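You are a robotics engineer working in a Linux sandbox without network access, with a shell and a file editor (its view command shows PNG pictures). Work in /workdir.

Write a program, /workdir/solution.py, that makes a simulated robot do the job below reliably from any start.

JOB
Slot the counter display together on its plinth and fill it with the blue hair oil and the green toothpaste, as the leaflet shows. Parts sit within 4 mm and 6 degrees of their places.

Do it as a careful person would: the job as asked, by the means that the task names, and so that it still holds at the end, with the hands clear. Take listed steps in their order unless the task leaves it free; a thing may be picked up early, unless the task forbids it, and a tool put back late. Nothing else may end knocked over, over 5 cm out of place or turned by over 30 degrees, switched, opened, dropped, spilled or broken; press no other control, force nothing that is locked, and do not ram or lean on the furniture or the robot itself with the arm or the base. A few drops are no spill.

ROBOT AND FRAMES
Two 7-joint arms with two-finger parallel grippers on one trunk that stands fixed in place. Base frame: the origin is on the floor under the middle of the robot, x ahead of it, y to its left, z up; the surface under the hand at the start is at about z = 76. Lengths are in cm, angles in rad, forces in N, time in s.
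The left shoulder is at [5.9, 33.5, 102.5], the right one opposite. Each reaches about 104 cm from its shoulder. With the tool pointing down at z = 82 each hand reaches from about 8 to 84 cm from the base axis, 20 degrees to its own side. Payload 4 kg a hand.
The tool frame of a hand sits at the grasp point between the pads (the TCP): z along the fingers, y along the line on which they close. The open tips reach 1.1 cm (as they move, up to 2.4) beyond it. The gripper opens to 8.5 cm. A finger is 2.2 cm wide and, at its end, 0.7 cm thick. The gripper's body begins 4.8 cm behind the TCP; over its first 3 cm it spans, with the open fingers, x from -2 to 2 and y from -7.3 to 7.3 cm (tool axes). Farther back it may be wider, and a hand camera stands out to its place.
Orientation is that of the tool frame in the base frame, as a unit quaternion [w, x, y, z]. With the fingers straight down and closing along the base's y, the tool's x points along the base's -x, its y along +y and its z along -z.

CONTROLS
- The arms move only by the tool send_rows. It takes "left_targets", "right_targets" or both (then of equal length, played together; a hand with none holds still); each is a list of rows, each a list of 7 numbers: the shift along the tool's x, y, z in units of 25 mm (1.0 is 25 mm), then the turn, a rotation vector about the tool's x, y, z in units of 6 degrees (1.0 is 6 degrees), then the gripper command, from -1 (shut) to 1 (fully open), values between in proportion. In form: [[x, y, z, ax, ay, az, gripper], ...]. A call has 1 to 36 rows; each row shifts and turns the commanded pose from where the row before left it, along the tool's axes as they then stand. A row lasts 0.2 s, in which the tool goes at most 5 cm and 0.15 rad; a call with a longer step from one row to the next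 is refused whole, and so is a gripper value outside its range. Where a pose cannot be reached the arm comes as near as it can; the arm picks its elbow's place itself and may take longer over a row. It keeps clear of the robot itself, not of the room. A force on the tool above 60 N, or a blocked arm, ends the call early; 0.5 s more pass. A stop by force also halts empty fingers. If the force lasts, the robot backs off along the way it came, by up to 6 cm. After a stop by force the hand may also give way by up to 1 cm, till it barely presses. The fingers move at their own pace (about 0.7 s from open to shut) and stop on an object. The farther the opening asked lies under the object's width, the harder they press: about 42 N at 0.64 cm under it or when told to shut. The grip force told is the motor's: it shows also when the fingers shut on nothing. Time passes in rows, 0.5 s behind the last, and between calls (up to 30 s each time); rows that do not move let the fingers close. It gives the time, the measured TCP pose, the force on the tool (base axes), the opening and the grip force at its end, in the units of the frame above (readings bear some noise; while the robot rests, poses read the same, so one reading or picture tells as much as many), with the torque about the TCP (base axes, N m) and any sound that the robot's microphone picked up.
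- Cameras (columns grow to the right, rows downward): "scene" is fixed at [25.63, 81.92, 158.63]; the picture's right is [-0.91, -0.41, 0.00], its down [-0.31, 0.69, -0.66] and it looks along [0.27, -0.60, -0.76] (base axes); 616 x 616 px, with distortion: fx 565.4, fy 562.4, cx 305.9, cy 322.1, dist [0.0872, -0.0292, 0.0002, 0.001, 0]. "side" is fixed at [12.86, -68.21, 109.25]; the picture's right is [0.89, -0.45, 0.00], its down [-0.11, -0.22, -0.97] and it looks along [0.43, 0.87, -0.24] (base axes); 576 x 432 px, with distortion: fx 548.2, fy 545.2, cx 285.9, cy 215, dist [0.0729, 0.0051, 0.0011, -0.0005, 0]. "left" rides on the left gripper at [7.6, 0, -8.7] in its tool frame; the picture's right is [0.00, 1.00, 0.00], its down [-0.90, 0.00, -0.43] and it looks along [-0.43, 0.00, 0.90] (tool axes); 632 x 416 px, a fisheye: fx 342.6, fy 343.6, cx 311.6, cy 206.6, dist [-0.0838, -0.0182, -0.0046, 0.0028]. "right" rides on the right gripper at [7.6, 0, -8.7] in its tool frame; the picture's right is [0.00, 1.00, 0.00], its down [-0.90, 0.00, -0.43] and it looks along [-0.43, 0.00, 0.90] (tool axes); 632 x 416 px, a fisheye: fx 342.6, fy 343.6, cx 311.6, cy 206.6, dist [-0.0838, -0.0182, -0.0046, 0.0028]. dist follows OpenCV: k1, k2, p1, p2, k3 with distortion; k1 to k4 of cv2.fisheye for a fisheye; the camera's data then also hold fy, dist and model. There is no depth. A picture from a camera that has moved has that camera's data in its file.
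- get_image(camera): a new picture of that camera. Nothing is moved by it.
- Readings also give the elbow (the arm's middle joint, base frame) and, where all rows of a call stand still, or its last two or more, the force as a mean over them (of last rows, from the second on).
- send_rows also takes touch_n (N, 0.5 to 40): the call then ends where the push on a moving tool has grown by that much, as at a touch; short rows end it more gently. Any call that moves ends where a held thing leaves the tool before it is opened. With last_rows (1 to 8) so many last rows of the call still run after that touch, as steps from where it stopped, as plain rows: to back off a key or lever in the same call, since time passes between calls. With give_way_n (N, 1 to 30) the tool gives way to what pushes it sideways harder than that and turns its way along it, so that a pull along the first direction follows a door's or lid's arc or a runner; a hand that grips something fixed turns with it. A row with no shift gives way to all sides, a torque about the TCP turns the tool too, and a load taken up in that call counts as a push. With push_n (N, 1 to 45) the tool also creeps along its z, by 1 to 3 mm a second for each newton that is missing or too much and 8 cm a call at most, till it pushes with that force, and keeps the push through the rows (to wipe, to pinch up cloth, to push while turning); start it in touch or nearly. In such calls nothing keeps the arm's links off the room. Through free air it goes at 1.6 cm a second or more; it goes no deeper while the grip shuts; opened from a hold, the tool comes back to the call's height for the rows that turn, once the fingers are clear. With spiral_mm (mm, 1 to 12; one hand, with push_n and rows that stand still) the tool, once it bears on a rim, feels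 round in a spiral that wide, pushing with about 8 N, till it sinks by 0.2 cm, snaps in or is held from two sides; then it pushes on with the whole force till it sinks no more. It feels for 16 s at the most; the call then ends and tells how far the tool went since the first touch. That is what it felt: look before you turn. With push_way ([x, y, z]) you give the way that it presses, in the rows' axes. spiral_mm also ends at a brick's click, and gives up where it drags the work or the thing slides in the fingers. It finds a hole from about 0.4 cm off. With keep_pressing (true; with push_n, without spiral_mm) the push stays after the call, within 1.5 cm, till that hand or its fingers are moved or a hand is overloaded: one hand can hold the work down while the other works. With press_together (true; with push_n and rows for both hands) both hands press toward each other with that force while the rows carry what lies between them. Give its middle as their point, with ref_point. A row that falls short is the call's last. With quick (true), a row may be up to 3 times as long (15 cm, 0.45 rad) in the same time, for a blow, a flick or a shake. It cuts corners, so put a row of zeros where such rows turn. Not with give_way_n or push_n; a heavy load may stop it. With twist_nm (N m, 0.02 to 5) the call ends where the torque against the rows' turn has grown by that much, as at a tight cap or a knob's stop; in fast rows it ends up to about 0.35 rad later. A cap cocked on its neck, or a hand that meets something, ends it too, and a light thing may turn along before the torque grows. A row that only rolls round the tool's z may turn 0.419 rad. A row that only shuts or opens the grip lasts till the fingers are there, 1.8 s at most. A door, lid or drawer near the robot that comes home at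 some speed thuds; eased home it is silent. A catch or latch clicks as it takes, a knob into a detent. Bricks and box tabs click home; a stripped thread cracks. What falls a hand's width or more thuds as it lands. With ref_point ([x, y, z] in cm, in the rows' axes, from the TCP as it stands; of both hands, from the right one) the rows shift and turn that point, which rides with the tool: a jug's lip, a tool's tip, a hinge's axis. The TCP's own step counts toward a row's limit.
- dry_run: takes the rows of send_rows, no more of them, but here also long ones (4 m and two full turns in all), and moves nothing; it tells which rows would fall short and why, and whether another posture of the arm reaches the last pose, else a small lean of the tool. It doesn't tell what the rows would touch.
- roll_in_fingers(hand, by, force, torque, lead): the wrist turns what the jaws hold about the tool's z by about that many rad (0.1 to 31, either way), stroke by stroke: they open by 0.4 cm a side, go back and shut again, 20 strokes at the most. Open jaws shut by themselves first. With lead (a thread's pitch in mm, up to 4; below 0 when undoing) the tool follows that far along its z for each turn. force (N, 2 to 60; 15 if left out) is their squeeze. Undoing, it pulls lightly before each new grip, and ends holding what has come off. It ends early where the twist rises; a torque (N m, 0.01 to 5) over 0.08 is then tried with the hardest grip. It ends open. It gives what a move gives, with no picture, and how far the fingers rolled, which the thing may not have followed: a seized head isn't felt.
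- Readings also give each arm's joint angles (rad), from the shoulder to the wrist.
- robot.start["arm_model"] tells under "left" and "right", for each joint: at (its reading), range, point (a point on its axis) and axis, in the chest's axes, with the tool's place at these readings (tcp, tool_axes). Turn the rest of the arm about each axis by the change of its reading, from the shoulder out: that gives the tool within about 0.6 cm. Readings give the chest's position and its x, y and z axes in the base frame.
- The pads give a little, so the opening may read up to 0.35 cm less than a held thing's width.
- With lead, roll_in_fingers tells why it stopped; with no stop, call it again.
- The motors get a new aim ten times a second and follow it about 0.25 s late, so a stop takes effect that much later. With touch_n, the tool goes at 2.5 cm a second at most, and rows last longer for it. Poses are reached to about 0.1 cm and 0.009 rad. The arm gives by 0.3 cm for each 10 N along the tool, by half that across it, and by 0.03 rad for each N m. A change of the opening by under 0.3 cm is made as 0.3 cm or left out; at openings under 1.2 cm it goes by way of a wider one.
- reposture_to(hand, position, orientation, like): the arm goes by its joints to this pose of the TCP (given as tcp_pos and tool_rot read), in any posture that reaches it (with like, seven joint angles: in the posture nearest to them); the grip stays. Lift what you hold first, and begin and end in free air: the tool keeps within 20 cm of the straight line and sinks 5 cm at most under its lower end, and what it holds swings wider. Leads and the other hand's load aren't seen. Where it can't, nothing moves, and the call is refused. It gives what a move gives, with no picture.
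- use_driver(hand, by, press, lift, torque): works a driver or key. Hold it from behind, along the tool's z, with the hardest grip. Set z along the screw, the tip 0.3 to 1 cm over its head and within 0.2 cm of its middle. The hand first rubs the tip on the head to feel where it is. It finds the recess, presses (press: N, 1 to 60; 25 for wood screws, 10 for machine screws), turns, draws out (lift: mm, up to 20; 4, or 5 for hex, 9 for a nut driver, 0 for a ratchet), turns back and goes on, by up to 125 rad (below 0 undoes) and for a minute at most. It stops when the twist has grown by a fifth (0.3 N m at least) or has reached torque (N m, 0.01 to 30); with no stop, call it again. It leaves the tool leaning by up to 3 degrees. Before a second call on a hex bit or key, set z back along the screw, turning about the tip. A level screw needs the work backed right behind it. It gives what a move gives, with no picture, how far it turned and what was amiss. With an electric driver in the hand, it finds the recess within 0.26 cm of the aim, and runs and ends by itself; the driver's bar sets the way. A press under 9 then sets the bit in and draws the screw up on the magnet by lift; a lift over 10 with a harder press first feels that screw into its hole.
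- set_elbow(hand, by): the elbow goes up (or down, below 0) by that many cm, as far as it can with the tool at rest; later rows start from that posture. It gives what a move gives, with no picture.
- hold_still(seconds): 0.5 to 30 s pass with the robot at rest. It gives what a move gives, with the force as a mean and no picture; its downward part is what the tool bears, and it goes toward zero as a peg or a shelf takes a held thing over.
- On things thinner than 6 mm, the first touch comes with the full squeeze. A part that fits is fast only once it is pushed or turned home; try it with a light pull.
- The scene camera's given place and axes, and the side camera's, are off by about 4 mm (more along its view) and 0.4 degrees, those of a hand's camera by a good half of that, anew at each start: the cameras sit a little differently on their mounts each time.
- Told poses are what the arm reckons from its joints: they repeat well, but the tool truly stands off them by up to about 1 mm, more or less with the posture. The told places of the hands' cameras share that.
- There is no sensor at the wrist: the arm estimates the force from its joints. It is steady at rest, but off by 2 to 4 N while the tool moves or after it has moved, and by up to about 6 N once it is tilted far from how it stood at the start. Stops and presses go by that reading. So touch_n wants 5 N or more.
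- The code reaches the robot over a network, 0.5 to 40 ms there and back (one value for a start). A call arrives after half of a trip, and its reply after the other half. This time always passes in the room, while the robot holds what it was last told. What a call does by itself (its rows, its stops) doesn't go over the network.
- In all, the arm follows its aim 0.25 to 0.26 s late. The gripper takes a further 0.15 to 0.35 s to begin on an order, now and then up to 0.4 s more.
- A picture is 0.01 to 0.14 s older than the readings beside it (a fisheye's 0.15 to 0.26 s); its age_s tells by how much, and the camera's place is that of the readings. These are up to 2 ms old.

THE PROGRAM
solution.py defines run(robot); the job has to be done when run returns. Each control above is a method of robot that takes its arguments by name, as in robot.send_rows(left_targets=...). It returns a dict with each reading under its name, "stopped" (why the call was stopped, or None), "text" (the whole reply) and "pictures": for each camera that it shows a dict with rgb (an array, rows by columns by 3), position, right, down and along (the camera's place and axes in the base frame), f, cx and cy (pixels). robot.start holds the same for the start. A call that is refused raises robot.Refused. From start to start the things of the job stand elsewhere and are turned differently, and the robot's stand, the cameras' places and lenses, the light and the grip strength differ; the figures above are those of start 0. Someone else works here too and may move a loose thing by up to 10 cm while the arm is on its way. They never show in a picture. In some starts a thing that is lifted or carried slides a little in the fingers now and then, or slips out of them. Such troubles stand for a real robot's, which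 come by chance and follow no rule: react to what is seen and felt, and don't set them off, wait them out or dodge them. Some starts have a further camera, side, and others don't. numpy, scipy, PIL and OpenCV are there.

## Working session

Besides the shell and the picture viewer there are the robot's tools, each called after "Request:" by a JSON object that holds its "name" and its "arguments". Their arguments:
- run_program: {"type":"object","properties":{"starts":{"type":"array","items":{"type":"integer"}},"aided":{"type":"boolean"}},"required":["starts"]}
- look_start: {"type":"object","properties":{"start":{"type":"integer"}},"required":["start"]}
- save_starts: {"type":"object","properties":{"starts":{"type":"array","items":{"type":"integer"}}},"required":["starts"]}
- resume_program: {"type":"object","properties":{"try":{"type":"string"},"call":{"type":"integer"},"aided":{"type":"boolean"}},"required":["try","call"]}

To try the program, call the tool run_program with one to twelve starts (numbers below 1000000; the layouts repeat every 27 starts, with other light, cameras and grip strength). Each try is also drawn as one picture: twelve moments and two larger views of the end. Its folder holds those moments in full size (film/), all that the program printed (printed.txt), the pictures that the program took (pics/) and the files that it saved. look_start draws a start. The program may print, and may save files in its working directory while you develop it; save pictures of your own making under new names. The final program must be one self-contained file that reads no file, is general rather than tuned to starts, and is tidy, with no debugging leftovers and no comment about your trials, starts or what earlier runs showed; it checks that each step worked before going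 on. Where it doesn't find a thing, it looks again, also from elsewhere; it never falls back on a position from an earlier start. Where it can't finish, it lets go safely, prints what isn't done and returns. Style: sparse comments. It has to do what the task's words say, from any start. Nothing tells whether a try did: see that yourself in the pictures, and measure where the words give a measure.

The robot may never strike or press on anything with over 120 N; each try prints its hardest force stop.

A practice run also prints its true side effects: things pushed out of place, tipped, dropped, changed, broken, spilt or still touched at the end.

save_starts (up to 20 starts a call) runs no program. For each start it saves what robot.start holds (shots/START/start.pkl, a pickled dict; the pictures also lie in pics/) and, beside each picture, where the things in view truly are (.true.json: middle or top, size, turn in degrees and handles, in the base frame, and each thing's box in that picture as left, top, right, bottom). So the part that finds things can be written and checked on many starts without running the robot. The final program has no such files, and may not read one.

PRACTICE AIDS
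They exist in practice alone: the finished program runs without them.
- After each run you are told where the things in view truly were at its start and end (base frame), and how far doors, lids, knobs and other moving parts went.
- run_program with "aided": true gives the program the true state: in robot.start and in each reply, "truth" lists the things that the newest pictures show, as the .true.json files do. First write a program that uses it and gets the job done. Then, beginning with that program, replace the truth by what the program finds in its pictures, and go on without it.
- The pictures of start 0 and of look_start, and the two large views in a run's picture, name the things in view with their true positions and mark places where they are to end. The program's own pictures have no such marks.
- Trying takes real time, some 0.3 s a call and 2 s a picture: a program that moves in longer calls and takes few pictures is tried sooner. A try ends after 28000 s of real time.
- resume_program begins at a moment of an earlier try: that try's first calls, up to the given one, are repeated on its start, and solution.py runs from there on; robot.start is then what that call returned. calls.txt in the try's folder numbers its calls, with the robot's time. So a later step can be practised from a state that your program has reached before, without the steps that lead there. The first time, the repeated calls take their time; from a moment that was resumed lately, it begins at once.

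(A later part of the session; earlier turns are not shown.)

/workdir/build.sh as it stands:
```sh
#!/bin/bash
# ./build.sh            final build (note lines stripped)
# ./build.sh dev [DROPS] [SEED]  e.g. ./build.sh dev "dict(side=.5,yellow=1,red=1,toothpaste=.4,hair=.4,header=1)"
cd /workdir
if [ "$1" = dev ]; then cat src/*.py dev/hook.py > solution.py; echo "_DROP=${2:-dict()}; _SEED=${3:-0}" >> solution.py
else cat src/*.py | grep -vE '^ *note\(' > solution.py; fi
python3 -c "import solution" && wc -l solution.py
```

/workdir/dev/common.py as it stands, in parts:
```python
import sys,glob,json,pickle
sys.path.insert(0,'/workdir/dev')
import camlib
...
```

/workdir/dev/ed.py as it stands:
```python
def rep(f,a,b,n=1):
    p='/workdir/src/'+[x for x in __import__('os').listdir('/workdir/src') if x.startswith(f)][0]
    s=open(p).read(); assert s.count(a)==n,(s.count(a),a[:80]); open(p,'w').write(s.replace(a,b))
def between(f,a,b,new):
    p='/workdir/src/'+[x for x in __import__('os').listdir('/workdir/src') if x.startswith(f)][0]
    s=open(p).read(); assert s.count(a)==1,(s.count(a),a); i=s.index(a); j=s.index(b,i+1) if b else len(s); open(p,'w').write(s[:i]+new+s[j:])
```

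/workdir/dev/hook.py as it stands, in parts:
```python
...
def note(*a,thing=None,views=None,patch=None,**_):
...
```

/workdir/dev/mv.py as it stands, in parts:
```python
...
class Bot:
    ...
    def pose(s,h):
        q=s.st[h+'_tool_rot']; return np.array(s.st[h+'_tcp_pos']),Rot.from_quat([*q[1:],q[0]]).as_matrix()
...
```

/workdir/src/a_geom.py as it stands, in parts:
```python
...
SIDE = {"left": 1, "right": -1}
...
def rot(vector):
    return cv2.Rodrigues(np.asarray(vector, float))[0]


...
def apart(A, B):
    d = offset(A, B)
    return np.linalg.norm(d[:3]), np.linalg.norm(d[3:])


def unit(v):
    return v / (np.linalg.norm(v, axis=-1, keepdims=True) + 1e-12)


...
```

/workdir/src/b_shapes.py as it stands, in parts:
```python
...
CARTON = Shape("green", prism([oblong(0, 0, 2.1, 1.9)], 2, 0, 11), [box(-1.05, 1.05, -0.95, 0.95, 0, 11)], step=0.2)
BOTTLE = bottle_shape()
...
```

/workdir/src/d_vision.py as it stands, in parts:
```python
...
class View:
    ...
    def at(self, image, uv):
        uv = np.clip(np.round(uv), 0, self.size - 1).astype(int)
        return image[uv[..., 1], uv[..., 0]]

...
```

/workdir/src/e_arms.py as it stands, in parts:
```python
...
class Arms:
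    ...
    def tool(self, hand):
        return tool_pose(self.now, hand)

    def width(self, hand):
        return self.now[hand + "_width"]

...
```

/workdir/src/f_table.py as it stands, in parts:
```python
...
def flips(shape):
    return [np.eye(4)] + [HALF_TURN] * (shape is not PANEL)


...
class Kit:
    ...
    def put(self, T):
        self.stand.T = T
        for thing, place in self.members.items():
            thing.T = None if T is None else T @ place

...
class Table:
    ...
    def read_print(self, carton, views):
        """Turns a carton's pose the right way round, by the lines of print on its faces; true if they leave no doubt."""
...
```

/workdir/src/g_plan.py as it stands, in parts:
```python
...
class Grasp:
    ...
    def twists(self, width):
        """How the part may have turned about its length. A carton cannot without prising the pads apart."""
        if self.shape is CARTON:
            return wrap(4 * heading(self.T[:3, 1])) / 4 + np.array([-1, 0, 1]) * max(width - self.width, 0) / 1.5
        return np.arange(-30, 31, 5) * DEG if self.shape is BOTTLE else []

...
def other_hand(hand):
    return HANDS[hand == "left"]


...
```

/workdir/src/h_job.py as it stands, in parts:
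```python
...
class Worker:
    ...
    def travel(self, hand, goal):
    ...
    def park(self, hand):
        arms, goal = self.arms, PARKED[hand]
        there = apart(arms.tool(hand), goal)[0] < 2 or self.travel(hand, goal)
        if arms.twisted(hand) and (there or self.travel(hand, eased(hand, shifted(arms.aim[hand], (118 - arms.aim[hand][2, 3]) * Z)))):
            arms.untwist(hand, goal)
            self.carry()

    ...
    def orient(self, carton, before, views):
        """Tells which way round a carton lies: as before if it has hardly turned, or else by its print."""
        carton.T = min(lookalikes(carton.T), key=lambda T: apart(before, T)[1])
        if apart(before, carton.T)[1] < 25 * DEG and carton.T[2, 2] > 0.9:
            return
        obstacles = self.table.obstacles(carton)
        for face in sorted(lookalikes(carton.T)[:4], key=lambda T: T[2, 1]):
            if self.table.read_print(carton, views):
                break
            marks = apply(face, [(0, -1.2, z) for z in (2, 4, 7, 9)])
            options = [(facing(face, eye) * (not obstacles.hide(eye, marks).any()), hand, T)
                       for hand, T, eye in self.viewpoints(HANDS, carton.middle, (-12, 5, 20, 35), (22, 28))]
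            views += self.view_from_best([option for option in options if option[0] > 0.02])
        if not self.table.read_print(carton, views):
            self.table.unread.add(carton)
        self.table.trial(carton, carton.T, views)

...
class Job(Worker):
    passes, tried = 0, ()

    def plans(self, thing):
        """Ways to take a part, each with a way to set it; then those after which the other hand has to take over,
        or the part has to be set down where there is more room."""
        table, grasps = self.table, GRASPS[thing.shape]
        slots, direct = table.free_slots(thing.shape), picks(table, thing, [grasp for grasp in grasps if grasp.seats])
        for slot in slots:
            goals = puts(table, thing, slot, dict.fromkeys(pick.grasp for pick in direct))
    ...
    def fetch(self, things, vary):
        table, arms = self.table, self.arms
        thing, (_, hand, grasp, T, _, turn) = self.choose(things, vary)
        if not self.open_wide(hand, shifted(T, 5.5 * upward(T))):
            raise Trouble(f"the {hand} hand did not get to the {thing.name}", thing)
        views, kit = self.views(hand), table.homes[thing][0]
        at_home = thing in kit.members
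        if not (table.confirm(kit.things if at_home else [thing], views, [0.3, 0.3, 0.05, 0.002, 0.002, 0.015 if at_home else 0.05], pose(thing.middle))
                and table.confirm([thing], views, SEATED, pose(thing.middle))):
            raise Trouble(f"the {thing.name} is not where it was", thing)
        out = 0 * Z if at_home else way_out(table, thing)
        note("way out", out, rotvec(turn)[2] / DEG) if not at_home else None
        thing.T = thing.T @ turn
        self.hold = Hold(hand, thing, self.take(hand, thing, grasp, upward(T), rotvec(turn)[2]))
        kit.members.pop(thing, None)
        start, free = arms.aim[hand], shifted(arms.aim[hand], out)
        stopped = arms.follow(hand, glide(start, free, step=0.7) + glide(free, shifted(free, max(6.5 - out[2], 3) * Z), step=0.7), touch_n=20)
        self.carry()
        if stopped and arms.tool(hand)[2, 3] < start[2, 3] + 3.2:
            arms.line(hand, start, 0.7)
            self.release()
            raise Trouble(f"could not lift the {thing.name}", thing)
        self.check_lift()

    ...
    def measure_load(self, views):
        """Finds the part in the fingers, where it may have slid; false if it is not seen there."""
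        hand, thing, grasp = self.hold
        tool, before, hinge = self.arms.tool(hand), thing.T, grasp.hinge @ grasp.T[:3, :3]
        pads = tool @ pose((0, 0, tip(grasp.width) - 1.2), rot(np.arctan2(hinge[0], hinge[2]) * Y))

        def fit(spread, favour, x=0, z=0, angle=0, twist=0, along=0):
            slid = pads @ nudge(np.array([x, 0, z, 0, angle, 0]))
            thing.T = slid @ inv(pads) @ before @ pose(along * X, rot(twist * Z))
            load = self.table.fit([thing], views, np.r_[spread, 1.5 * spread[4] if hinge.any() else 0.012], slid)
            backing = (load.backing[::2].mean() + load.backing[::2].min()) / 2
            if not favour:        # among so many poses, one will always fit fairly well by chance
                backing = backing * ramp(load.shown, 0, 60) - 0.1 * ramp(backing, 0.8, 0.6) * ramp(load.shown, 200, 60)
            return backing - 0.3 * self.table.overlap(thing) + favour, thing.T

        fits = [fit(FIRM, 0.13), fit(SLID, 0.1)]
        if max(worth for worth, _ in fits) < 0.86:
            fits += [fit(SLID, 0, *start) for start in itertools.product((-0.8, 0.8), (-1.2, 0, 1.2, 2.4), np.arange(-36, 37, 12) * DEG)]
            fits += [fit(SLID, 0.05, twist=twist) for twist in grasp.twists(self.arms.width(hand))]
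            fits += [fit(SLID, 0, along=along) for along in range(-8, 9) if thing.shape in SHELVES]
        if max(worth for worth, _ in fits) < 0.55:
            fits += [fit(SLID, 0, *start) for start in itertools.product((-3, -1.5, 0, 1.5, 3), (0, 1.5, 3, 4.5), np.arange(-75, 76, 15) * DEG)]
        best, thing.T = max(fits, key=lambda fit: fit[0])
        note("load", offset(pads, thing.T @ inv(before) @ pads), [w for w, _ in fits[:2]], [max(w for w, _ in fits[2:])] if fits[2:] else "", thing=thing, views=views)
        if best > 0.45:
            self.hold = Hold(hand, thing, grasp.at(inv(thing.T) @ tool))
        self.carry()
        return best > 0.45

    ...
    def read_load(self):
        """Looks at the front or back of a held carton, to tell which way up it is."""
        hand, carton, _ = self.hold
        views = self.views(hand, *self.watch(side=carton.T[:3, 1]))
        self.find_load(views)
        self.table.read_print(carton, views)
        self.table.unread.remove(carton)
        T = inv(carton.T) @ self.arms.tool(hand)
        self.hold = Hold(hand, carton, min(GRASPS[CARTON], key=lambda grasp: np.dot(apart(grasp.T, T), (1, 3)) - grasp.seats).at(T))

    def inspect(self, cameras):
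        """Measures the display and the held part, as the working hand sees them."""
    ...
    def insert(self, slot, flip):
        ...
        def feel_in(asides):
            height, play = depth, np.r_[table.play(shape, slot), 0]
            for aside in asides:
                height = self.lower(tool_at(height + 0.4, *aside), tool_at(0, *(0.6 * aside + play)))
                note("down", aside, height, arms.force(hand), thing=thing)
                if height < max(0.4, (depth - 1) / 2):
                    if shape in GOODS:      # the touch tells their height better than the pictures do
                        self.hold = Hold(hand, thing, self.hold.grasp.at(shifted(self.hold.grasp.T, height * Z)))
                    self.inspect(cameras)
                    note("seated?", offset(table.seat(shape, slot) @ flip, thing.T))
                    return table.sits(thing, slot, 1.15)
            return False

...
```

View /tmp/o.png

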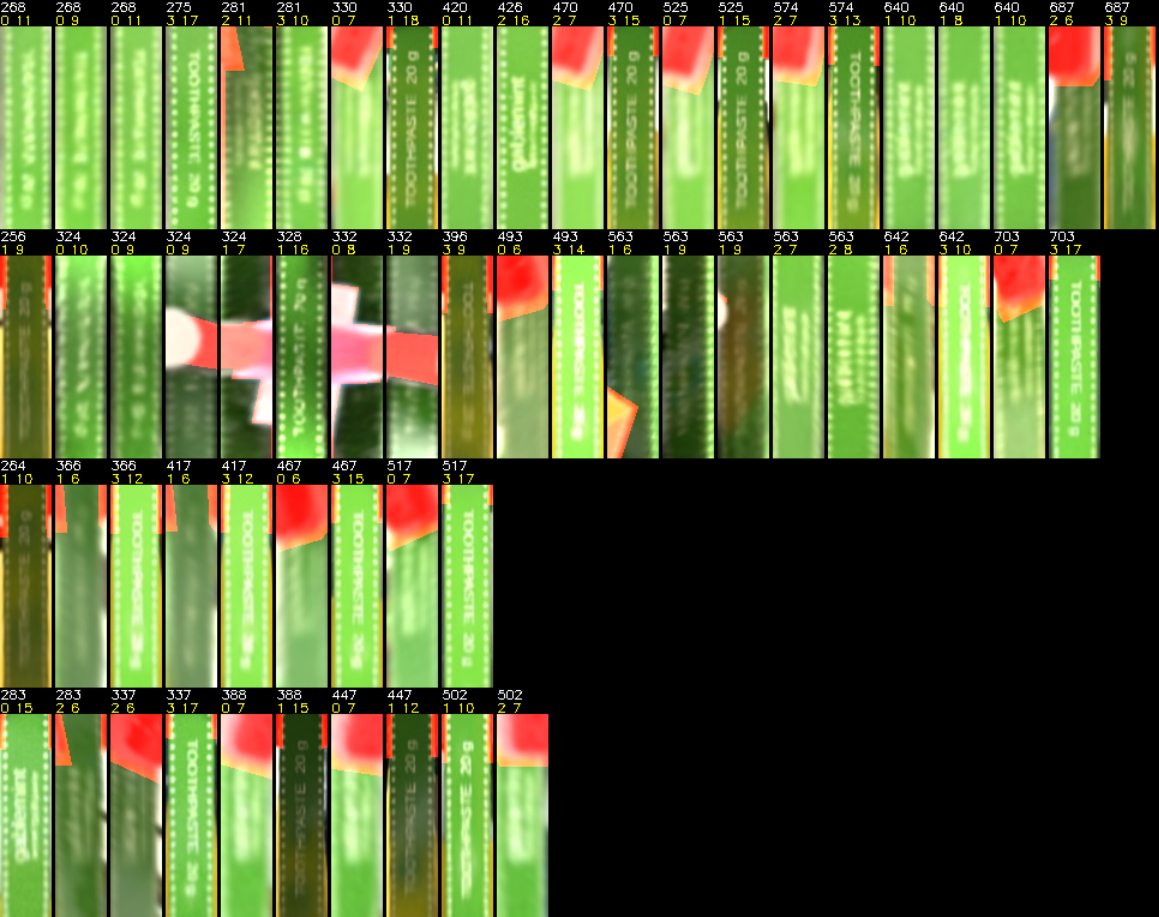

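```bash
cd /workdir && cat src/g_plan.py; grep -h " load " runs/0[23]*/log.txt | awk '{for(i=1;i<=NF;i++) if($i ~ />$/){v=$i; sub(/>/,"",v); if(v+0>4||v+0<-4) print}}' | cut -c1-170 | head -40
```

```text
# ---------------------------------------------------------------- grasps

# Two faces that the pads can take, depth back from their tips; at the given tilts the part can be set in its place.
Pinch = namedtuple("Pinch", "contact axis width depth play tilts cost", defaults=((), 0))
Move = namedtuple("Move", "cost hand grasp T slot flip", defaults=(None, None))


def pinches(shape):
    if shape is CARTON:
        return [Pinch((0, 0, z), axis, width, 1.5, 1.4, tilts, cost)
                for z, tilts in ((9.6, range(0, 60, 8)), (8.4, (40, 48, 56)), (5.5, ()), (3.4, ()), (1.4, ()))
                for axis, width, cost in ((Y, 1.9, 0), (X, 2.1, 0.7))]
    if shape is BOTTLE:
        return ([Pinch((0, 0, 9.6), axis, 1.5, 1.05, 1.6, range(0, 60, 8)) for axis in (X, Y)]
                + [Pinch((0, 0, z), axis, width, 1.2, 1.4) for z in (1.7, 3.4, 5.2) for axis, width in ((X, 2.68), (Y, 1.88))])
    if shape is PANEL:
        return ([Pinch((0, 0.8, 5.3), X, 0.6, 1.7, 2.0, (24, 32)), Pinch((0, 5.1, 13.5), X, 0.6, 1.8, 2.0, (0, 8, 16), 5)]
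                + [Pinch((0, y, z), X, 0.6, 1.2, 2.0) for y, z in ((-4, 2.5), (0, 1.8), (4.2, 2), (4.4, 6), (5.1, 10))]
                + [Pinch((0, 5.1, z), Y, 1.8, 1.2, 1.6) for z in (9.2, 10.2, 11.4, 12.8, 14.4, 16)]
                + [Pinch((0, y, height / 2), Z, height, 1.2, 1.6) for y, height in ((-0.7, 6.6), (-3.4, 5.95), (-5.7, 4.6))])
    if shape is HEADER:
        return ([Pinch((x, 0, 5.8), Y, 0.4, 1.8, 2.2, range(0, 30, 8), abs(x) / 3) for x in (0, -3, 3, -5, 5)]
                + [Pinch((x, 0, z), Y, 0.4, 1.2, 2.2) for x, z in ((10.7, 4), (12.2, 6.2), (5, 1.7)) for x in (x, -x)]
                + [Pinch((x, 0, 3.75), Z, 7.5, 1.0, 1.0) for x in (0, -3, 3, -6, 6, -8.8, 8.8)])
    out = [Pinch((x, 0, 0.25), Y, 4.4, 1.5, 1.4, range(0, 30, 8) if shape is YELLOW and abs(x) < 4 else (), abs(x) / 2)
           for x in PITCH * np.arange(-2.5, 3, 0.5)]
    out += [Pinch((x, y, 0.25), Z, 0.5, 1.0, 2.0) for x in PITCH * np.arange(-2.5, 3) for y in (-1.2, 1.2)]
    return out + [Pinch((x, y, 0.25), Y, 1.1, 1.5, 1.0, (0, 8, 16) if abs(x) < 4 else (), abs(x) / 2)
                  for x in PITCH * np.arange(-2, 3) for y in (-1.66, 1.66) if shape is RED]


class Grasp:
    """T is the tool in the part's frame. A plate held by its edges can roll about the hinge."""

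    def __init__(self, shape, pinch, side, tilt):
        y, z = side * pinch.axis, X if pinch.axis[2] else -Z
        axes = np.c_[np.cross(y, z), y, z] @ rot(-tilt * DEG * Y)
        self.shape, self.pinch, self.contact, self.width, self.depth = shape, pinch, np.array(pinch.contact), pinch.width, pinch.depth
        if shape in (YELLOW, RED, BOTTLE) and abs(tilt) <= 60:
            self.depth = min(self.depth, (self.depth - 1.1 * abs(np.sin(tilt * DEG))) / np.cos(tilt * DEG))
        self.T = pose(self.contact - axes[:, 2] * (tip(self.width) - self.depth), axes)
        self.open, self.loose = self.width + pinch.play, self.width + 0.6
        self.shut = max(self.width - (0.25 if shape is CARTON else 0.7), 0)
        self.hinge = np.cross(y, np.eye(3)[np.argmin(shape.hi - shape.lo)]) * (shape not in GOODS)
        self.seats = tilt in pinch.tilts and (shape is not PANEL or side < 0)
        self.cost = pinch.cost + (tilt / 25) ** 2 * (3 if shape in SHELVES else 1)

    def at(self, T, opening=None):
        grasp = copy.copy(self)
        grasp.T, grasp.open = T, opening or self.open
        return grasp

    def twists(self, width):
        """How the part may have turned about its length. A carton cannot without prising the pads apart."""
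        if self.shape is CARTON:
            return wrap(4 * heading(self.T[:3, 1])) / 4 + np.array([-1, 0, 1]) * max(width - self.width, 0) / 1.5
        return np.arange(-30, 31, 5) * DEG if self.shape is BOTTLE else []

    @cached_property
    def possible(self):
        surface = apply(inv(self.T), np.vstack([self.shape.points[::2], self.shape.hull]))
        return self.depth > 0 and all(Boxes(finger_boxes(width) + BODY_BOXES).gap(surface, 1) > 0.03 for width in (self.loose, self.open))

    def leaves_room(self, other):
        if not -0.65 < self.T[:3, 2] @ other.T[:3, 2] < 0.45 or np.linalg.norm(self.contact - other.contact) < 3 or not other.possible:
            return False
        hand = Boxes(moved(inv(other.T) @ self.T, finger_boxes(self.width) + finger_boxes(self.open) + BODY_BOXES))
        return hand.gap(BODY_POINTS, 3) > 2.5 and all(hand.gap(hand_points(other.open) - back * Z, 1) > 0.9 for back in (0, 3))


GRASPS = {shape: [Grasp(shape, pinch, side, tilt) for pinch in pinches(shape) for side in (1, -1)
                  for tilt in {*pinch.tilts, *range(-165, 181, 15)}] for shape in DEPTH}


def other_hand(hand):
    return HANDS[hand == "left"]


def upward(T):
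    """The steepest way up between the pads."""
    return unit(Z - T[2, 1] * T[:3, 1])


def reaching(cost, grasp, T, lift, *where):
    for hand in HANDS:
        worst = max(0, *(strain(hand, shifted(T, up * Z)) for up in (0, lift)))
        if worst < 1:
            yield Move(cost + 2 * worst ** 2 + ramp(abs(wind(hand, T) - 165 * DEG), 150 * DEG, 180 * DEG), hand, grasp, T, *where)


def picks(table, thing, grasps, shift=0, rolls=(0,)):
    """Ways to take a part where it lies, easiest first. The fingertips just graze what a plate lies on.
    With rolls, in degrees, the hand leans aside and the part turns to the pads as they close."""
    obstacles, out = table.obstacles(thing), []
    for grasp, roll in itertools.product(grasps, rolls):
        turn, wider = pose(rotation=rot(roll * DEG * Z)), abs(roll) / 30
        place = shifted(thing.T, shift) @ turn
        T, less = place @ grasp.T, 0
        if T[2, 2] > -0.55 or not grasp.possible:
            continue
        tips = np.array([(x, y * (width / 2 + thick), tip(width)) for x in (-1.1, 1.1) for y in (-1, 1)
                         for width, thick in ((grasp.width, 0.3), (grasp.loose + wider, 0.7))[:1 + bool(roll)]])
        for _ in range(2):
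            less += max(0.03 + wider / 10 - obstacles.gap(apply(T, tips - less * Z), 1), 0) / -T[2, 2]
        T = T @ pose(-less * Z)
        if less > grasp.depth or obstacles.gap(apply(T, hand_points(grasp.width)), 1) < -0.03:
            continue
        body_gap = obstacles.gap(apply(T, BODY_POINTS), 3)
        for opening, tight in ((grasp.open + wider, 0), (grasp.loose + wider, 2)):
            gaps = [obstacles.gap(apply(T, hand_points(opening)) + up * upward(T), 1) for up in (0, 0.8, 2.5, 4)]
            if min(gaps) > 0.03 and body_gap > 0.8:
                cost = ramp(min(gaps[1:]), 0.8, 0) + 0.7 * ramp(body_gap, 2.5, 0.8) + 0.3 * less + (1 + T[2, 2]) + tight + 2 * wider
                lever = np.linalg.norm((apply(thing.T, grasp.contact) - thing.middle)[:2])
                T = T @ pose(min(less, 0.15) * grasp.hinge.any() * Z)
                out += reaching(cost + lever / 15, grasp.at(inv(place) @ T, opening), T, 6.5, None, turn)
                break
    return sorted(out, key=lambda move: move.cost)


def leaning_picks(table, thing, shift=0):
    return picks(table, thing, GRASPS[thing.shape], shift, (-20, -10, 10, 20) if thing.shape in GOODS else ())


def puts(table, thing, slot, grasps, slack=0.0):
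    """Ways to set a part into a slot, easiest first."""
    obstacles, out = table.obstacles(thing), []
    for grasp, flip in itertools.product([grasp for grasp in grasps if grasp.seats and grasp.possible], flips(thing.shape)):
        T = table.seat(thing.shape, slot) @ flip @ grasp.T
        gap, body_gap = (obstacles.gap(apply(T, points), 3) + slack for points in (hand_points(grasp.loose), BODY_POINTS))
        if gap > 0.02 and body_gap > 0.8:
            out += reaching(grasp.cost + 1.5 * ramp(gap, 0.8, 0) + 0.7 * ramp(body_gap, 2.5, 0.8), grasp, T, DEPTH[thing.shape] + 4, slot, flip)
    return sorted(out, key=lambda move: move.cost)


def takers(hand, grasp, goals):
    """Grasps for the other hand beside this one: first those that can set the part, then those that can pass it back."""
    ready = dict.fromkeys(goal.grasp for goal in goals if goal.hand != hand)
    yield from ((0, taker) for taker in ready if grasp.leaves_room(taker))
    wanted = list(dict.fromkeys(goal.grasp for goal in goals if goal.hand == hand))[:8]
    for taker in sorted(GRASPS[grasp.shape], key=lambda g: abs(g.T[:3, 2] @ grasp.T[:3, 2]) + np.linalg.norm(g.contact - g.shape.middle) / 10):
        if any(taker.leaves_room(goal) for goal in wanted) and grasp.leaves_room(taker):
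            yield 1, taker


def meetings(table, hand, giver, taker):
    """Poses of a part in the air at which both hands have it, each leaning in from its own side."""
    left, right = (grasp.T[:3, 2] for grasp in ((giver, taker) if hand == "left" else (taker, giver)))
    down, across = unit(left + right), unit(right - left)
    frame = pose((giver.contact + taker.contact) / 2, np.c_[np.cross(across, down), across, down])
    ahead = np.clip(table.area[0, 0] + 10, 46, 54)
    for z, tilt, yaw, x in itertools.product((94, 100, 107, 114), (15, 40, -10), (0, -25, 25), (ahead, ahead - 8)):
        yield pose((x, 0, z), aimed(yaw * DEG, tilt * DEG)) @ inv(frame)


def way_out(table, thing):
    """The shift that frees a part from what it stands in or lies under, so that it can go straight up."""
    hull = apply(thing.T, thing.shape.hull)
    ways = sorted((way for way in (*thing.T[:3, :3].T, *-thing.T[:3, :3].T) if way[2] > -0.1), key=lambda way: -way[2])
    obstacles = table.obstacles(thing)
    least = min(obstacles.gap(hull), 0) - 0.2
    if thing.shape in GOODS and abs(thing.T[2, 2]) > 0.75:
        return 5.5 * ways[0]
    if least < -0.7:
        return 3 * ways[0]
    for length, way in itertools.product((0, 2, 4, 6, 9, 12), ways):
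        steps = [s * way for s in np.arange(0, length, 0.5)] + [length * way + s * Z for s in np.arange(0, 9, 0.25)]
        if all(obstacles.gap(hull + step, 1) > least for step in steps):
            return (length + 0.5) * way + 0.2 * Z if length else 0 * Z
    return 0 * Z


def drags(table, thing):
    """Ways to draw a part, with shut fingertips on its top, to where they can get round it; each with its shift."""
    hull, obstacles, fingers = apply(thing.T, thing.shape.hull), table.obstacles(thing), hand_points(0)
    least, middle, along = min(obstacles.gap(hull), 0) - 0.25, hull.mean(0), thing.T[:3, :3] @ thing.shape.axis
    bounds = np.vstack([table.area, middle[:2]]) - middle[:2]
    shifts, touches = [0 * Z], []
    for length, angle in itertools.product((2, 4, 8, 12, 17), range(0, 360, 20)):
        way = rot((heading(along) + angle * DEG) * Z)[:2, 0]
        shift = np.r_[np.clip(length * way, bounds.min(0), bounds.max(0)), 0]
        if np.linalg.norm(shifts - shift, axis=1).min() > 1 and all(obstacles.gap(hull + s * shift, 1) > least for s in np.linspace(0, 1, 16)):
            shifts.append(shift)
    for aside, yaw, tilt in itertools.product((0, -3.5, 3.5), range(0, 360, 30), range(-30, 46, 15)):
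        top = hull[np.linalg.norm(hull - middle - aside * along - Z, axis=1).argmin()]
        R = aimed(yaw * DEG, tilt * DEG)
        edge = np.array([-1.1 * np.sign(R[2, 0].round(3)), 0, tip(0)])
        touches += reaching(abs(aside) / 3 + abs(abs(tilt) - 15) / 20, None, pose(top, R) @ pose(-edge), 4)
    touches.sort(key=lambda move: move.cost)
    for ways in (partial(picks, grasps=GRASPS[thing.shape]), leaning_picks):
        ease = np.array([min(sum(np.exp(-move.cost / 2) for move in ways(table, thing, shift=shift)), 6) for shift in shifts])
        worth = (ease - ease[0]) / (12 + np.linalg.norm(shifts, axis=1))
        for shift in (shifts[k] for k in np.argsort(-worth) if worth[k] > 0):
            clear = (move for move in touches if strain(move.hand, shifted(move.T, shift)) < 1 and all(
                obstacles.gap(apply(move.T, fingers) + step, 1) > 0.25 for step in (3 * Z, *np.linspace(0 * Z, shift, 9))))
            yield from ((move, shift) for move in itertools.islice(clear, 2))
[538 t883 p110] load <-.10 .00 .08|-0.0 -0.0 5.1> [.53 .49] [.58] | T 37.6 22.4 83.7 y8 t0 d[-.10 .02 .00] -5.5
[611 t905 p152] load <-.06 .16 -.01|-2.7 1.3 -6.7> [.77 .74] [.87] | T 57.1 16.5 89.8 y-86 t0 d[.22 -.01 .05] 6.8
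[757 t1109 p196] load <-.07 .16 -.02|-2.6 1.3 -6.6> [.83 .82] [.88] | T 57.1 16.4 89.9 y-87 t1 d[.20 .05 .03] 7.6
[763 t1119 p198] load <.10 -.10 -.04|2.0 -1.4 4.6> [.85 .83] [.88] | T 57.0 16.3 90.9 y-94 t1 d[.11 .04 .05] 2.7
[777 t1141 p202] load <-.00 -.02 -.11|-2.3 0.4 -4.4> [.66 .62] [.67] | T 57.1 16.4 83.7 y-89 t0 d[.07 .15 .12] 7.6
[463 t696 p138] load <-.03 -.00 .06|0.9 1.0 9.5> [.77 .74] [.88] | T 61.4 4.9 88.4 y-91 t0 d[.00 -.10 .03] -9.1
[487 t740 p134] load <.00 .09 .06|0.9 0.8 9.1> [.80 .76] [.95] | T 58.1 2.1 88.4 y-86 t0 d[.07 -.02 .08] -9.4
[478 t716 p131] load <-.03 .06 .03|0.9 0.6 9.0> [.76 .72] [.92] | T 57.6 9.2 88.4 y-79 t0 d[-.05 -.03 .07] -9.0
[568 t852 p155] load <.00 .04 .06|0.3 0.5 9.1> [.74 .73] [.94] | T 59.5 -0.1 88.3 y-79 t0 d[-.04 -.12 .09] -8.7
[309 t612 p84] load <-.37 .14 .34|-21.0 0.8 -11.9> [.75 .72] [.92] | T 46.1 -0.3 99.4 y-66 t46 d[.06 .01 .01] -5.1 myt135
[201 t345 p58] load <.31 -.21 .11|-0.2 -0.0 -26.3> [.42 .64] [.73] | T 50.9 -6.7 83.2 y-94 t30 d[-.05 -.06 .13] 0.1 myt26
[205 t372 p59] load <.29 -.05 .21|-0.1 -0.3 -21.0> [.63 .75] [.69] | T 50.9 -6.7 83.2 y-94 t30 d[.17 -.20 .38] 0.1 myt21
[215 t417 p61] load <-.03 .01 -.24|0.3 0.3 -11.2> [.80 .95]  | T 53.6 28.5 85.2 y-103 t11 d[-.02 .06 .20] -0.3 myt11
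[856 t1431 p224] load <-.05 .29 .07|20.7 -1.7 13.1> [.70 .70] [.90] | T 70.5 4.8 83.7 y136 t90 d[-.07 -.19 .06] -1.3 myt92
[865 t1454 p228] load <-.14 .24 .12|17.9 1.6 10.0> [.78 .77] [.89] | T 53.4 0.5 96.0 y-21 t163 d[.09 .04 .05] 0.1 myt162
[920 t1388 p248] load <-.09 .05 .03|-1.4 0.7 -14.8> [.74 .79] [.80] | T 42.0 10.6 83.5 y2 t1 d[-.03 -.06 -.15] 14.1
[924 t1395 p250] load <.07 -.02 .13|0.7 -0.4 10.0> [.77 .76] [.80] | T 42.0 10.7 88.3 y1 t1 d[-.07 .01 -.03] 5.0
[938 t1416 p254] load <-.12 -.03 .11|-1.1 1.1 -9.9> [.75 .74] [.77] | T 42.0 10.8 83.5 y-3 t0 d[-.02 -.09 -.19] 14.4
[954 t1438 p260] load <.06 .01 -.12|0.5 -0.5 9.9> [.86 .83] [.86] | T 42.0 10.9 87.7 y-12 t1 d[-.07 .01 -.03] 3.3
[773 t1271 p189] load <.08 .01 -.17|-1.1 -0.5 -4.3> [.81 .77] [.85] | T 52.5 27.6 83.5 y-80 t0 d[-.11 .11 .11] 4.6
[767 t1136 p196] load <.03 -.02 -.02|1.6 0.9 9.9> [.85 .82] [.86] | T 51.2 31.1 83.5 y-86 t1 d[-.03 -.14 .02] -9.9
[779 t1149 p200] load <-.06 -.01 .05|-0.4 -0.5 -10.1> [.83 .83] [.86] | T 51.1 31.1 89.9 y-77 t1 d[-.08 .01 -.01] 0.4
[885 t1323 p226] load <-.11 .01 -.00|-0.9 1.5 -10.1> [.55 .56] [.66] | T 43.6 16.1 83.5 y-20 t0 d[.09 -.13 -.08] 11.4
[605 t890 p163] load <.04 .05 -.03|1.2 0.6 9.2> [.79 .77] [.92] | T 58.2 2.1 88.3 y-86 t0 d[.05 -.09 .17] -9.3
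```

```bash
cd /workdir && cat > /tmp/e.py <<'E'
import sys; sys.path.insert(0,'/workdir/dev')
from ed import *
rep('g','''    def twists(self, width):
        """How the part may have turned about its length. A carton cannot without prising the pads apart."""''','''    def twists(self, width, rolled):
        """How the part may be turned about its length: a bottle if it has rolled, a carton if the pads stand too far apart."""''')
rep('g','''if self.shape is BOTTLE else []''','''if self.shape is BOTTLE and rolled else []''')
rep('h','''grasp.twists(self.arms.width(hand))''','''grasp.twists(self.arms.width(hand), self.rolled)''')
rep('h','''    passes, tried = 0, ()''','''    passes, tried, rolled = 0, (), False''')
rep('h','''        thing.T = thing.T @ turn
''','''        thing.T, self.rolled = thing.T @ turn, not at_home
''')
rep('h','''                    self.inspect(cameras)
                    note("seated?"''','''                    self.rolled = False
                    self.inspect(cameras)
                    note("seated?"''')
rep('h','''        """Looks at the front or back of a held carton, to tell which way up it is."""
        hand, carton, _ = self.hold
''','''        """Tips a held carton's front or back toward the free hand's camera, to tell which way up it is."""
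        hand, carton, grasp = self.hold
        self.table.unread.remove(carton)
        self.park(other_hand(hand))
        any(self.travel(hand, pose((50, 5 * SIDE[hand], z), rot(-0.6 * SIDE[hand] * X)) @ flip @ pose(-CARTON.middle) @ grasp.T)
            for z in (98, 106) for flip in flips(CARTON))
''')
rep('h','''        self.table.read_print(carton, views)
        self.table.unread.remove(carton)
''','''        self.table.read_print(carton, views)
''')
rep('h''' - grasp.seats).at(T))
''',''' - grasp.seats).at(T))
        self.park(other_hand(hand))
''')
rep('h','''        if thing in table.unread:
            return self.read_load()
''','')
rep('h','''                    return self.insert(slot, put.flip)''','''                    return self.read_load() if thing in table.unread else self.insert(slot, put.flip)''')
rep('h','''            across = abs(unit(middle - eye) @ (self.arms.tool(worker)[:3, 1] if side is None else side))
''','''            sight = unit(middle - eye)
            across = min(abs(sight @ self.arms.tool(worker)[:3, 1]), 0.65) if side is None else abs(sight @ side)
''')
rep('h','''shown * min(across, 0.65) * 50''','''shown * across * 50''')
E
python3 /tmp/e.py && ./build.sh dev "dict(unread=1,toothpaste=.3,hair=.4,wrong=.7)" 5 && python3 dev/lint.py && sed -n '/def read_load/,/def inspect/p' src/h_job.py && cat src/e_arms.py
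```

```text
  File "/tmp/e.py", line 29
    rep('h''' - grasp.seats).at(T))
                                  ^
SyntaxError: unmatched ')'
```

```bash
cd /workdir && sed -i "s/^rep('h''' - grasp.seats/rep('h',''' - grasp.seats/" /tmp/e.py && python3 /tmp/e.py && ./build.sh dev "dict(unread=1,toothpaste=.3,hair=.4,wrong=.7)" 5 && python3 dev/lint.py && sed -n '/def read_load/,/def inspect/p' src/h_job.py && cat src/e_arms.py
```

```text
2147 solution.py
undefined shape in top
undefined pinch in top
undefined side in top
undefined tilt in top
odd attrs ['as_matrix', 'as_quat', 'as_rotvec', 'create_group', 'default_rng', 'dry_run', 'format_exc', 'from_matrix', 'from_quat', 'from_rotvec', 'gaussian_filter', 'gaussian_filter1d', 'get_image', 'getrusage', 'hold_still', 'islice', 'map_coordinates', 'on_note', 'process_time', 'product', 'reposture_to', 'ru_maxrss', 'send_rows', 'sub', 'time']
unused ['__getattr__', 'first']
unused local search {'score'}
unused local strip {'s'}
    def read_load(self):
        """Tips a held carton's front or back toward the free hand's camera, to tell which way up it is."""
        hand, carton, grasp = self.hold
        self.table.unread.remove(carton)
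        self.park(other_hand(hand))
        any(self.travel(hand, pose((50, 5 * SIDE[hand], z), rot(-0.6 * SIDE[hand] * X)) @ flip @ pose(-CARTON.middle) @ grasp.T)
            for z in (98, 106) for flip in flips(CARTON))
        views = self.views(hand, *self.watch(side=carton.T[:3, 1]))
        self.find_load(views)
        self.table.read_print(carton, views)
        T = inv(carton.T) @ self.arms.tool(hand)
        self.hold = Hold(hand, carton, min(GRASPS[CARTON], key=lambda grasp: np.dot(apart(grasp.T, T), (1, 3)) - grasp.seats).at(T))
        self.park(other_hand(hand))

    def inspect(self, cameras):

# ---------------------------------------------------------------- moving

def aimed(yaw, tilt=0.0):
    """Tool axes that point down and by tilt toward yaw, with the camera behind."""
    return rot(yaw * Z) @ rot(-tilt * Y) @ DOWN


def lean_and_yaw(T):
    axis = np.cross(-Z, T[:3, 2])
    lean = unit(axis) * np.arctan2(np.linalg.norm(axis), -T[2, 2])
    return lean, heading(-rot(-lean) @ T[:3, 0])


def glide(A, B, turn=None, step=3.0, angle=0.12):
    """Poses from A to B, turning about the vertical by turn, or else the short way."""
    (lean_a, yaw_a), (lean_b, yaw_b) = lean_and_yaw(A), lean_and_yaw(B)
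    turn = wrap(yaw_b - yaw_a) if turn is None else turn
    way = B[:3, 3] - A[:3, 3]
    count = max(1, int(np.ceil(max(np.linalg.norm(way) / step, np.hypot(turn, np.linalg.norm(lean_b - lean_a)) / angle))))
    return [pose(A[:3, 3] + s * way, rot(lean_a + s * (lean_b - lean_a)) @ aimed(yaw_a + s * turn))
            for s in np.arange(1, count + 1) / count]


def corner(a, b, opposite):
    return np.arccos(np.clip((a ** 2 + b ** 2 - opposite ** 2) / (2 * a * b), -1, 1))


def strain(hand, T):
    """Below 0 where the arm is at ease, 1 where its elbow or wrist is close to a limit."""
    way = apply(T, -WRIST * Z) - shoulder(hand)
    stretch, way = np.linalg.norm(way), unit(way)
    dip = corner(stretch, FOREARM, UPPER_ARM)
    bend = np.arccos((np.cos(dip) * way - np.sin(dip) * unit(Z - way[2] * way)) @ T[:3, 2])
    return max((stretch - 67) / 5.6, (40 - stretch) / 9, (bend - 1.66) / 0.3)


def elbow_ahead(hand, T):
    """How far the upper arm leans forward. Where it stands upright, the shoulder's joints spin against each other."""
    way = apply(T, -WRIST * Z) - shoulder(hand)
    stretch = np.linalg.norm(way)
    return np.arccos(way[2] / stretch) - corner(stretch, UPPER_ARM, FOREARM)


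def eased(hand, T):
    """The pose leaned away from the robot as far as the arm needs."""
    axis = rot(bearing(hand, T) * Z) @ -Y
    leaned = (pose(T[:3, 3], rot(angle * DEG * axis) @ T[:3, :3]) for angle in range(40))
    return next((P for P in leaned if strain(hand, P) < 1), T)


def bearing(hand, T):
    return heading(apply(T, -WRIST * Z) - shoulder(hand))


def wind(hand, T, about=165 * DEG):
    """How far the last joints are wound from having the camera face the shoulder; they allow about one turn."""
    return about + wrap(SIDE[hand] * (lean_and_yaw(T)[1] - bearing(hand, T)) - about)


def turn_between(hand, A, wound, B):
    return SIDE[hand] * (wind(hand, B) - wound) + wrap(bearing(hand, B) - bearing(hand, A))


BODY_POINTS = lattice(BODY_BOXES, 1.8, shell=True)


@lru_cache(maxsize=None)
def hand_points(width):
    boxes = finger_boxes(width)
    return np.vstack([lattice([boxes[0], boxes[5]], 0.45, shell=True), lattice(boxes, 1.0, shell=True), BODY_POINTS])


class Arms:
    def __init__(self, robot):
        self.robot, self.now = robot, robot.start
        self.aim = {hand: self.tool(hand) for hand in HANDS}
        self.jaw = {hand: self.width(hand) for hand in HANDS}
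        self.resting = True

    def tool(self, hand):
        return tool_pose(self.now, hand)

    def width(self, hand):
        return self.now[hand + "_width"]

    def force(self, hand):
        return np.array(self.now[hand + "_force"])

    def presses(self, hand):
        return np.linalg.norm(self.force(hand)) > 12

    def holds(self, hand):
        return self.now[hand + "_grasp_force"] > 1.5 and self.width(hand) > 0.2

    def wound(self, hand):
        q = self.now[hand + "_joint angles"]
        return wind(hand, self.aim[hand], np.pi - q[6] - q[4] * np.cos(q[5]))

    def twisted(self, hand):
        q = self.now[hand + "_joint angles"]
        return abs(q[0] + SIDE[hand] * bearing(hand, self.tool(hand))) > 1.4 or abs(q[4]) > 2.3

    def untwist(self, hand, T):
        """Goes there by the joints, into the plain posture with the elbow up."""
        like = [-SIDE[hand] * bearing(hand, T), 0.3, 0, 1.3, 0, 1.55, np.pi - wind(hand, T)]
        self.now = self.robot.reposture_to(hand=hand, position=T[:3, 3].tolist(), like=[float(angle) for angle in like],
                                           orientation=np.roll(Rotation.from_matrix(T[:3, :3]).as_quat(), 1).tolist())
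        self.aim[hand], self.resting = self.tool(hand), False
        note("untwisted", hand, self.now[hand + "_joint angles"], apart(T, self.tool(hand)), self.now["stopped"])

    def rows(self, hand, poses):
        jaw = np.clip(self.jaw[hand] / 4.25 - 1, -1, 1)
        steps = [offset(A, B) for A, B in zip([self.aim[hand], *poses], poses)]
        return {hand + "_targets": [np.r_[d[:3] / 2.5, d[3:] / (6 * DEG), jaw].tolist() for d in steps]}

    def reaches(self, hand, poses):
        try:
            return "short" not in self.robot.dry_run(**self.rows(hand, poses[::-int(np.ceil(len(poses) / 30))][::-1]))["text"]
        except self.robot.Refused:
            return False

    def follow(self, hand, poses, **options):
        """Plays the poses, a row each; gives the reason if the robot stopped on the way."""
        for i in range(0, len(poses), 36):
            self.now = self.robot.send_rows(**self.rows(hand, poses[i:i + 36]), **options)
            self.resting = False
            aim, tool = poses[i:i + 36][-1], self.tool(hand)
            distance, angle = apart(aim, tool)
            astray = self.now["stopped"] or (distance > 0.6 or angle > 0.04) and not self.presses(hand)
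            self.aim[hand] = tool if astray else aim if options or self.presses(hand) else aim @ nudge(0.25 * offset(aim, tool))
            if astray:
                return self.now["stopped"] or "fell short"
        return None

    def line(self, hand, T, step=2.0, **options):
        return self.follow(hand, glide(self.aim[hand], T, step=step), **options)

    def trim(self, hand, T, points, within=0.06):
        """Corrects the aim till the given points of the tool frame are read to be where T has them."""
        stopped = None
        for _ in range(4):
            if stopped or self.presses(hand) or np.abs(apply(self.tool(hand), points) - apply(T, points))[:, :2].max() < within:
                break
            stopped = self.follow(hand, [self.aim[hand] @ nudge(0.7 * offset(self.tool(hand), T))] * 2)
        return stopped

    def grip(self, hand, width):
        self.jaw[hand] = width
        self.follow(hand, [self.aim[hand]])

    def rest(self, seconds=0.6):
        if not self.resting:
            self.now, self.resting = self.robot.hold_still(seconds=seconds), True
```

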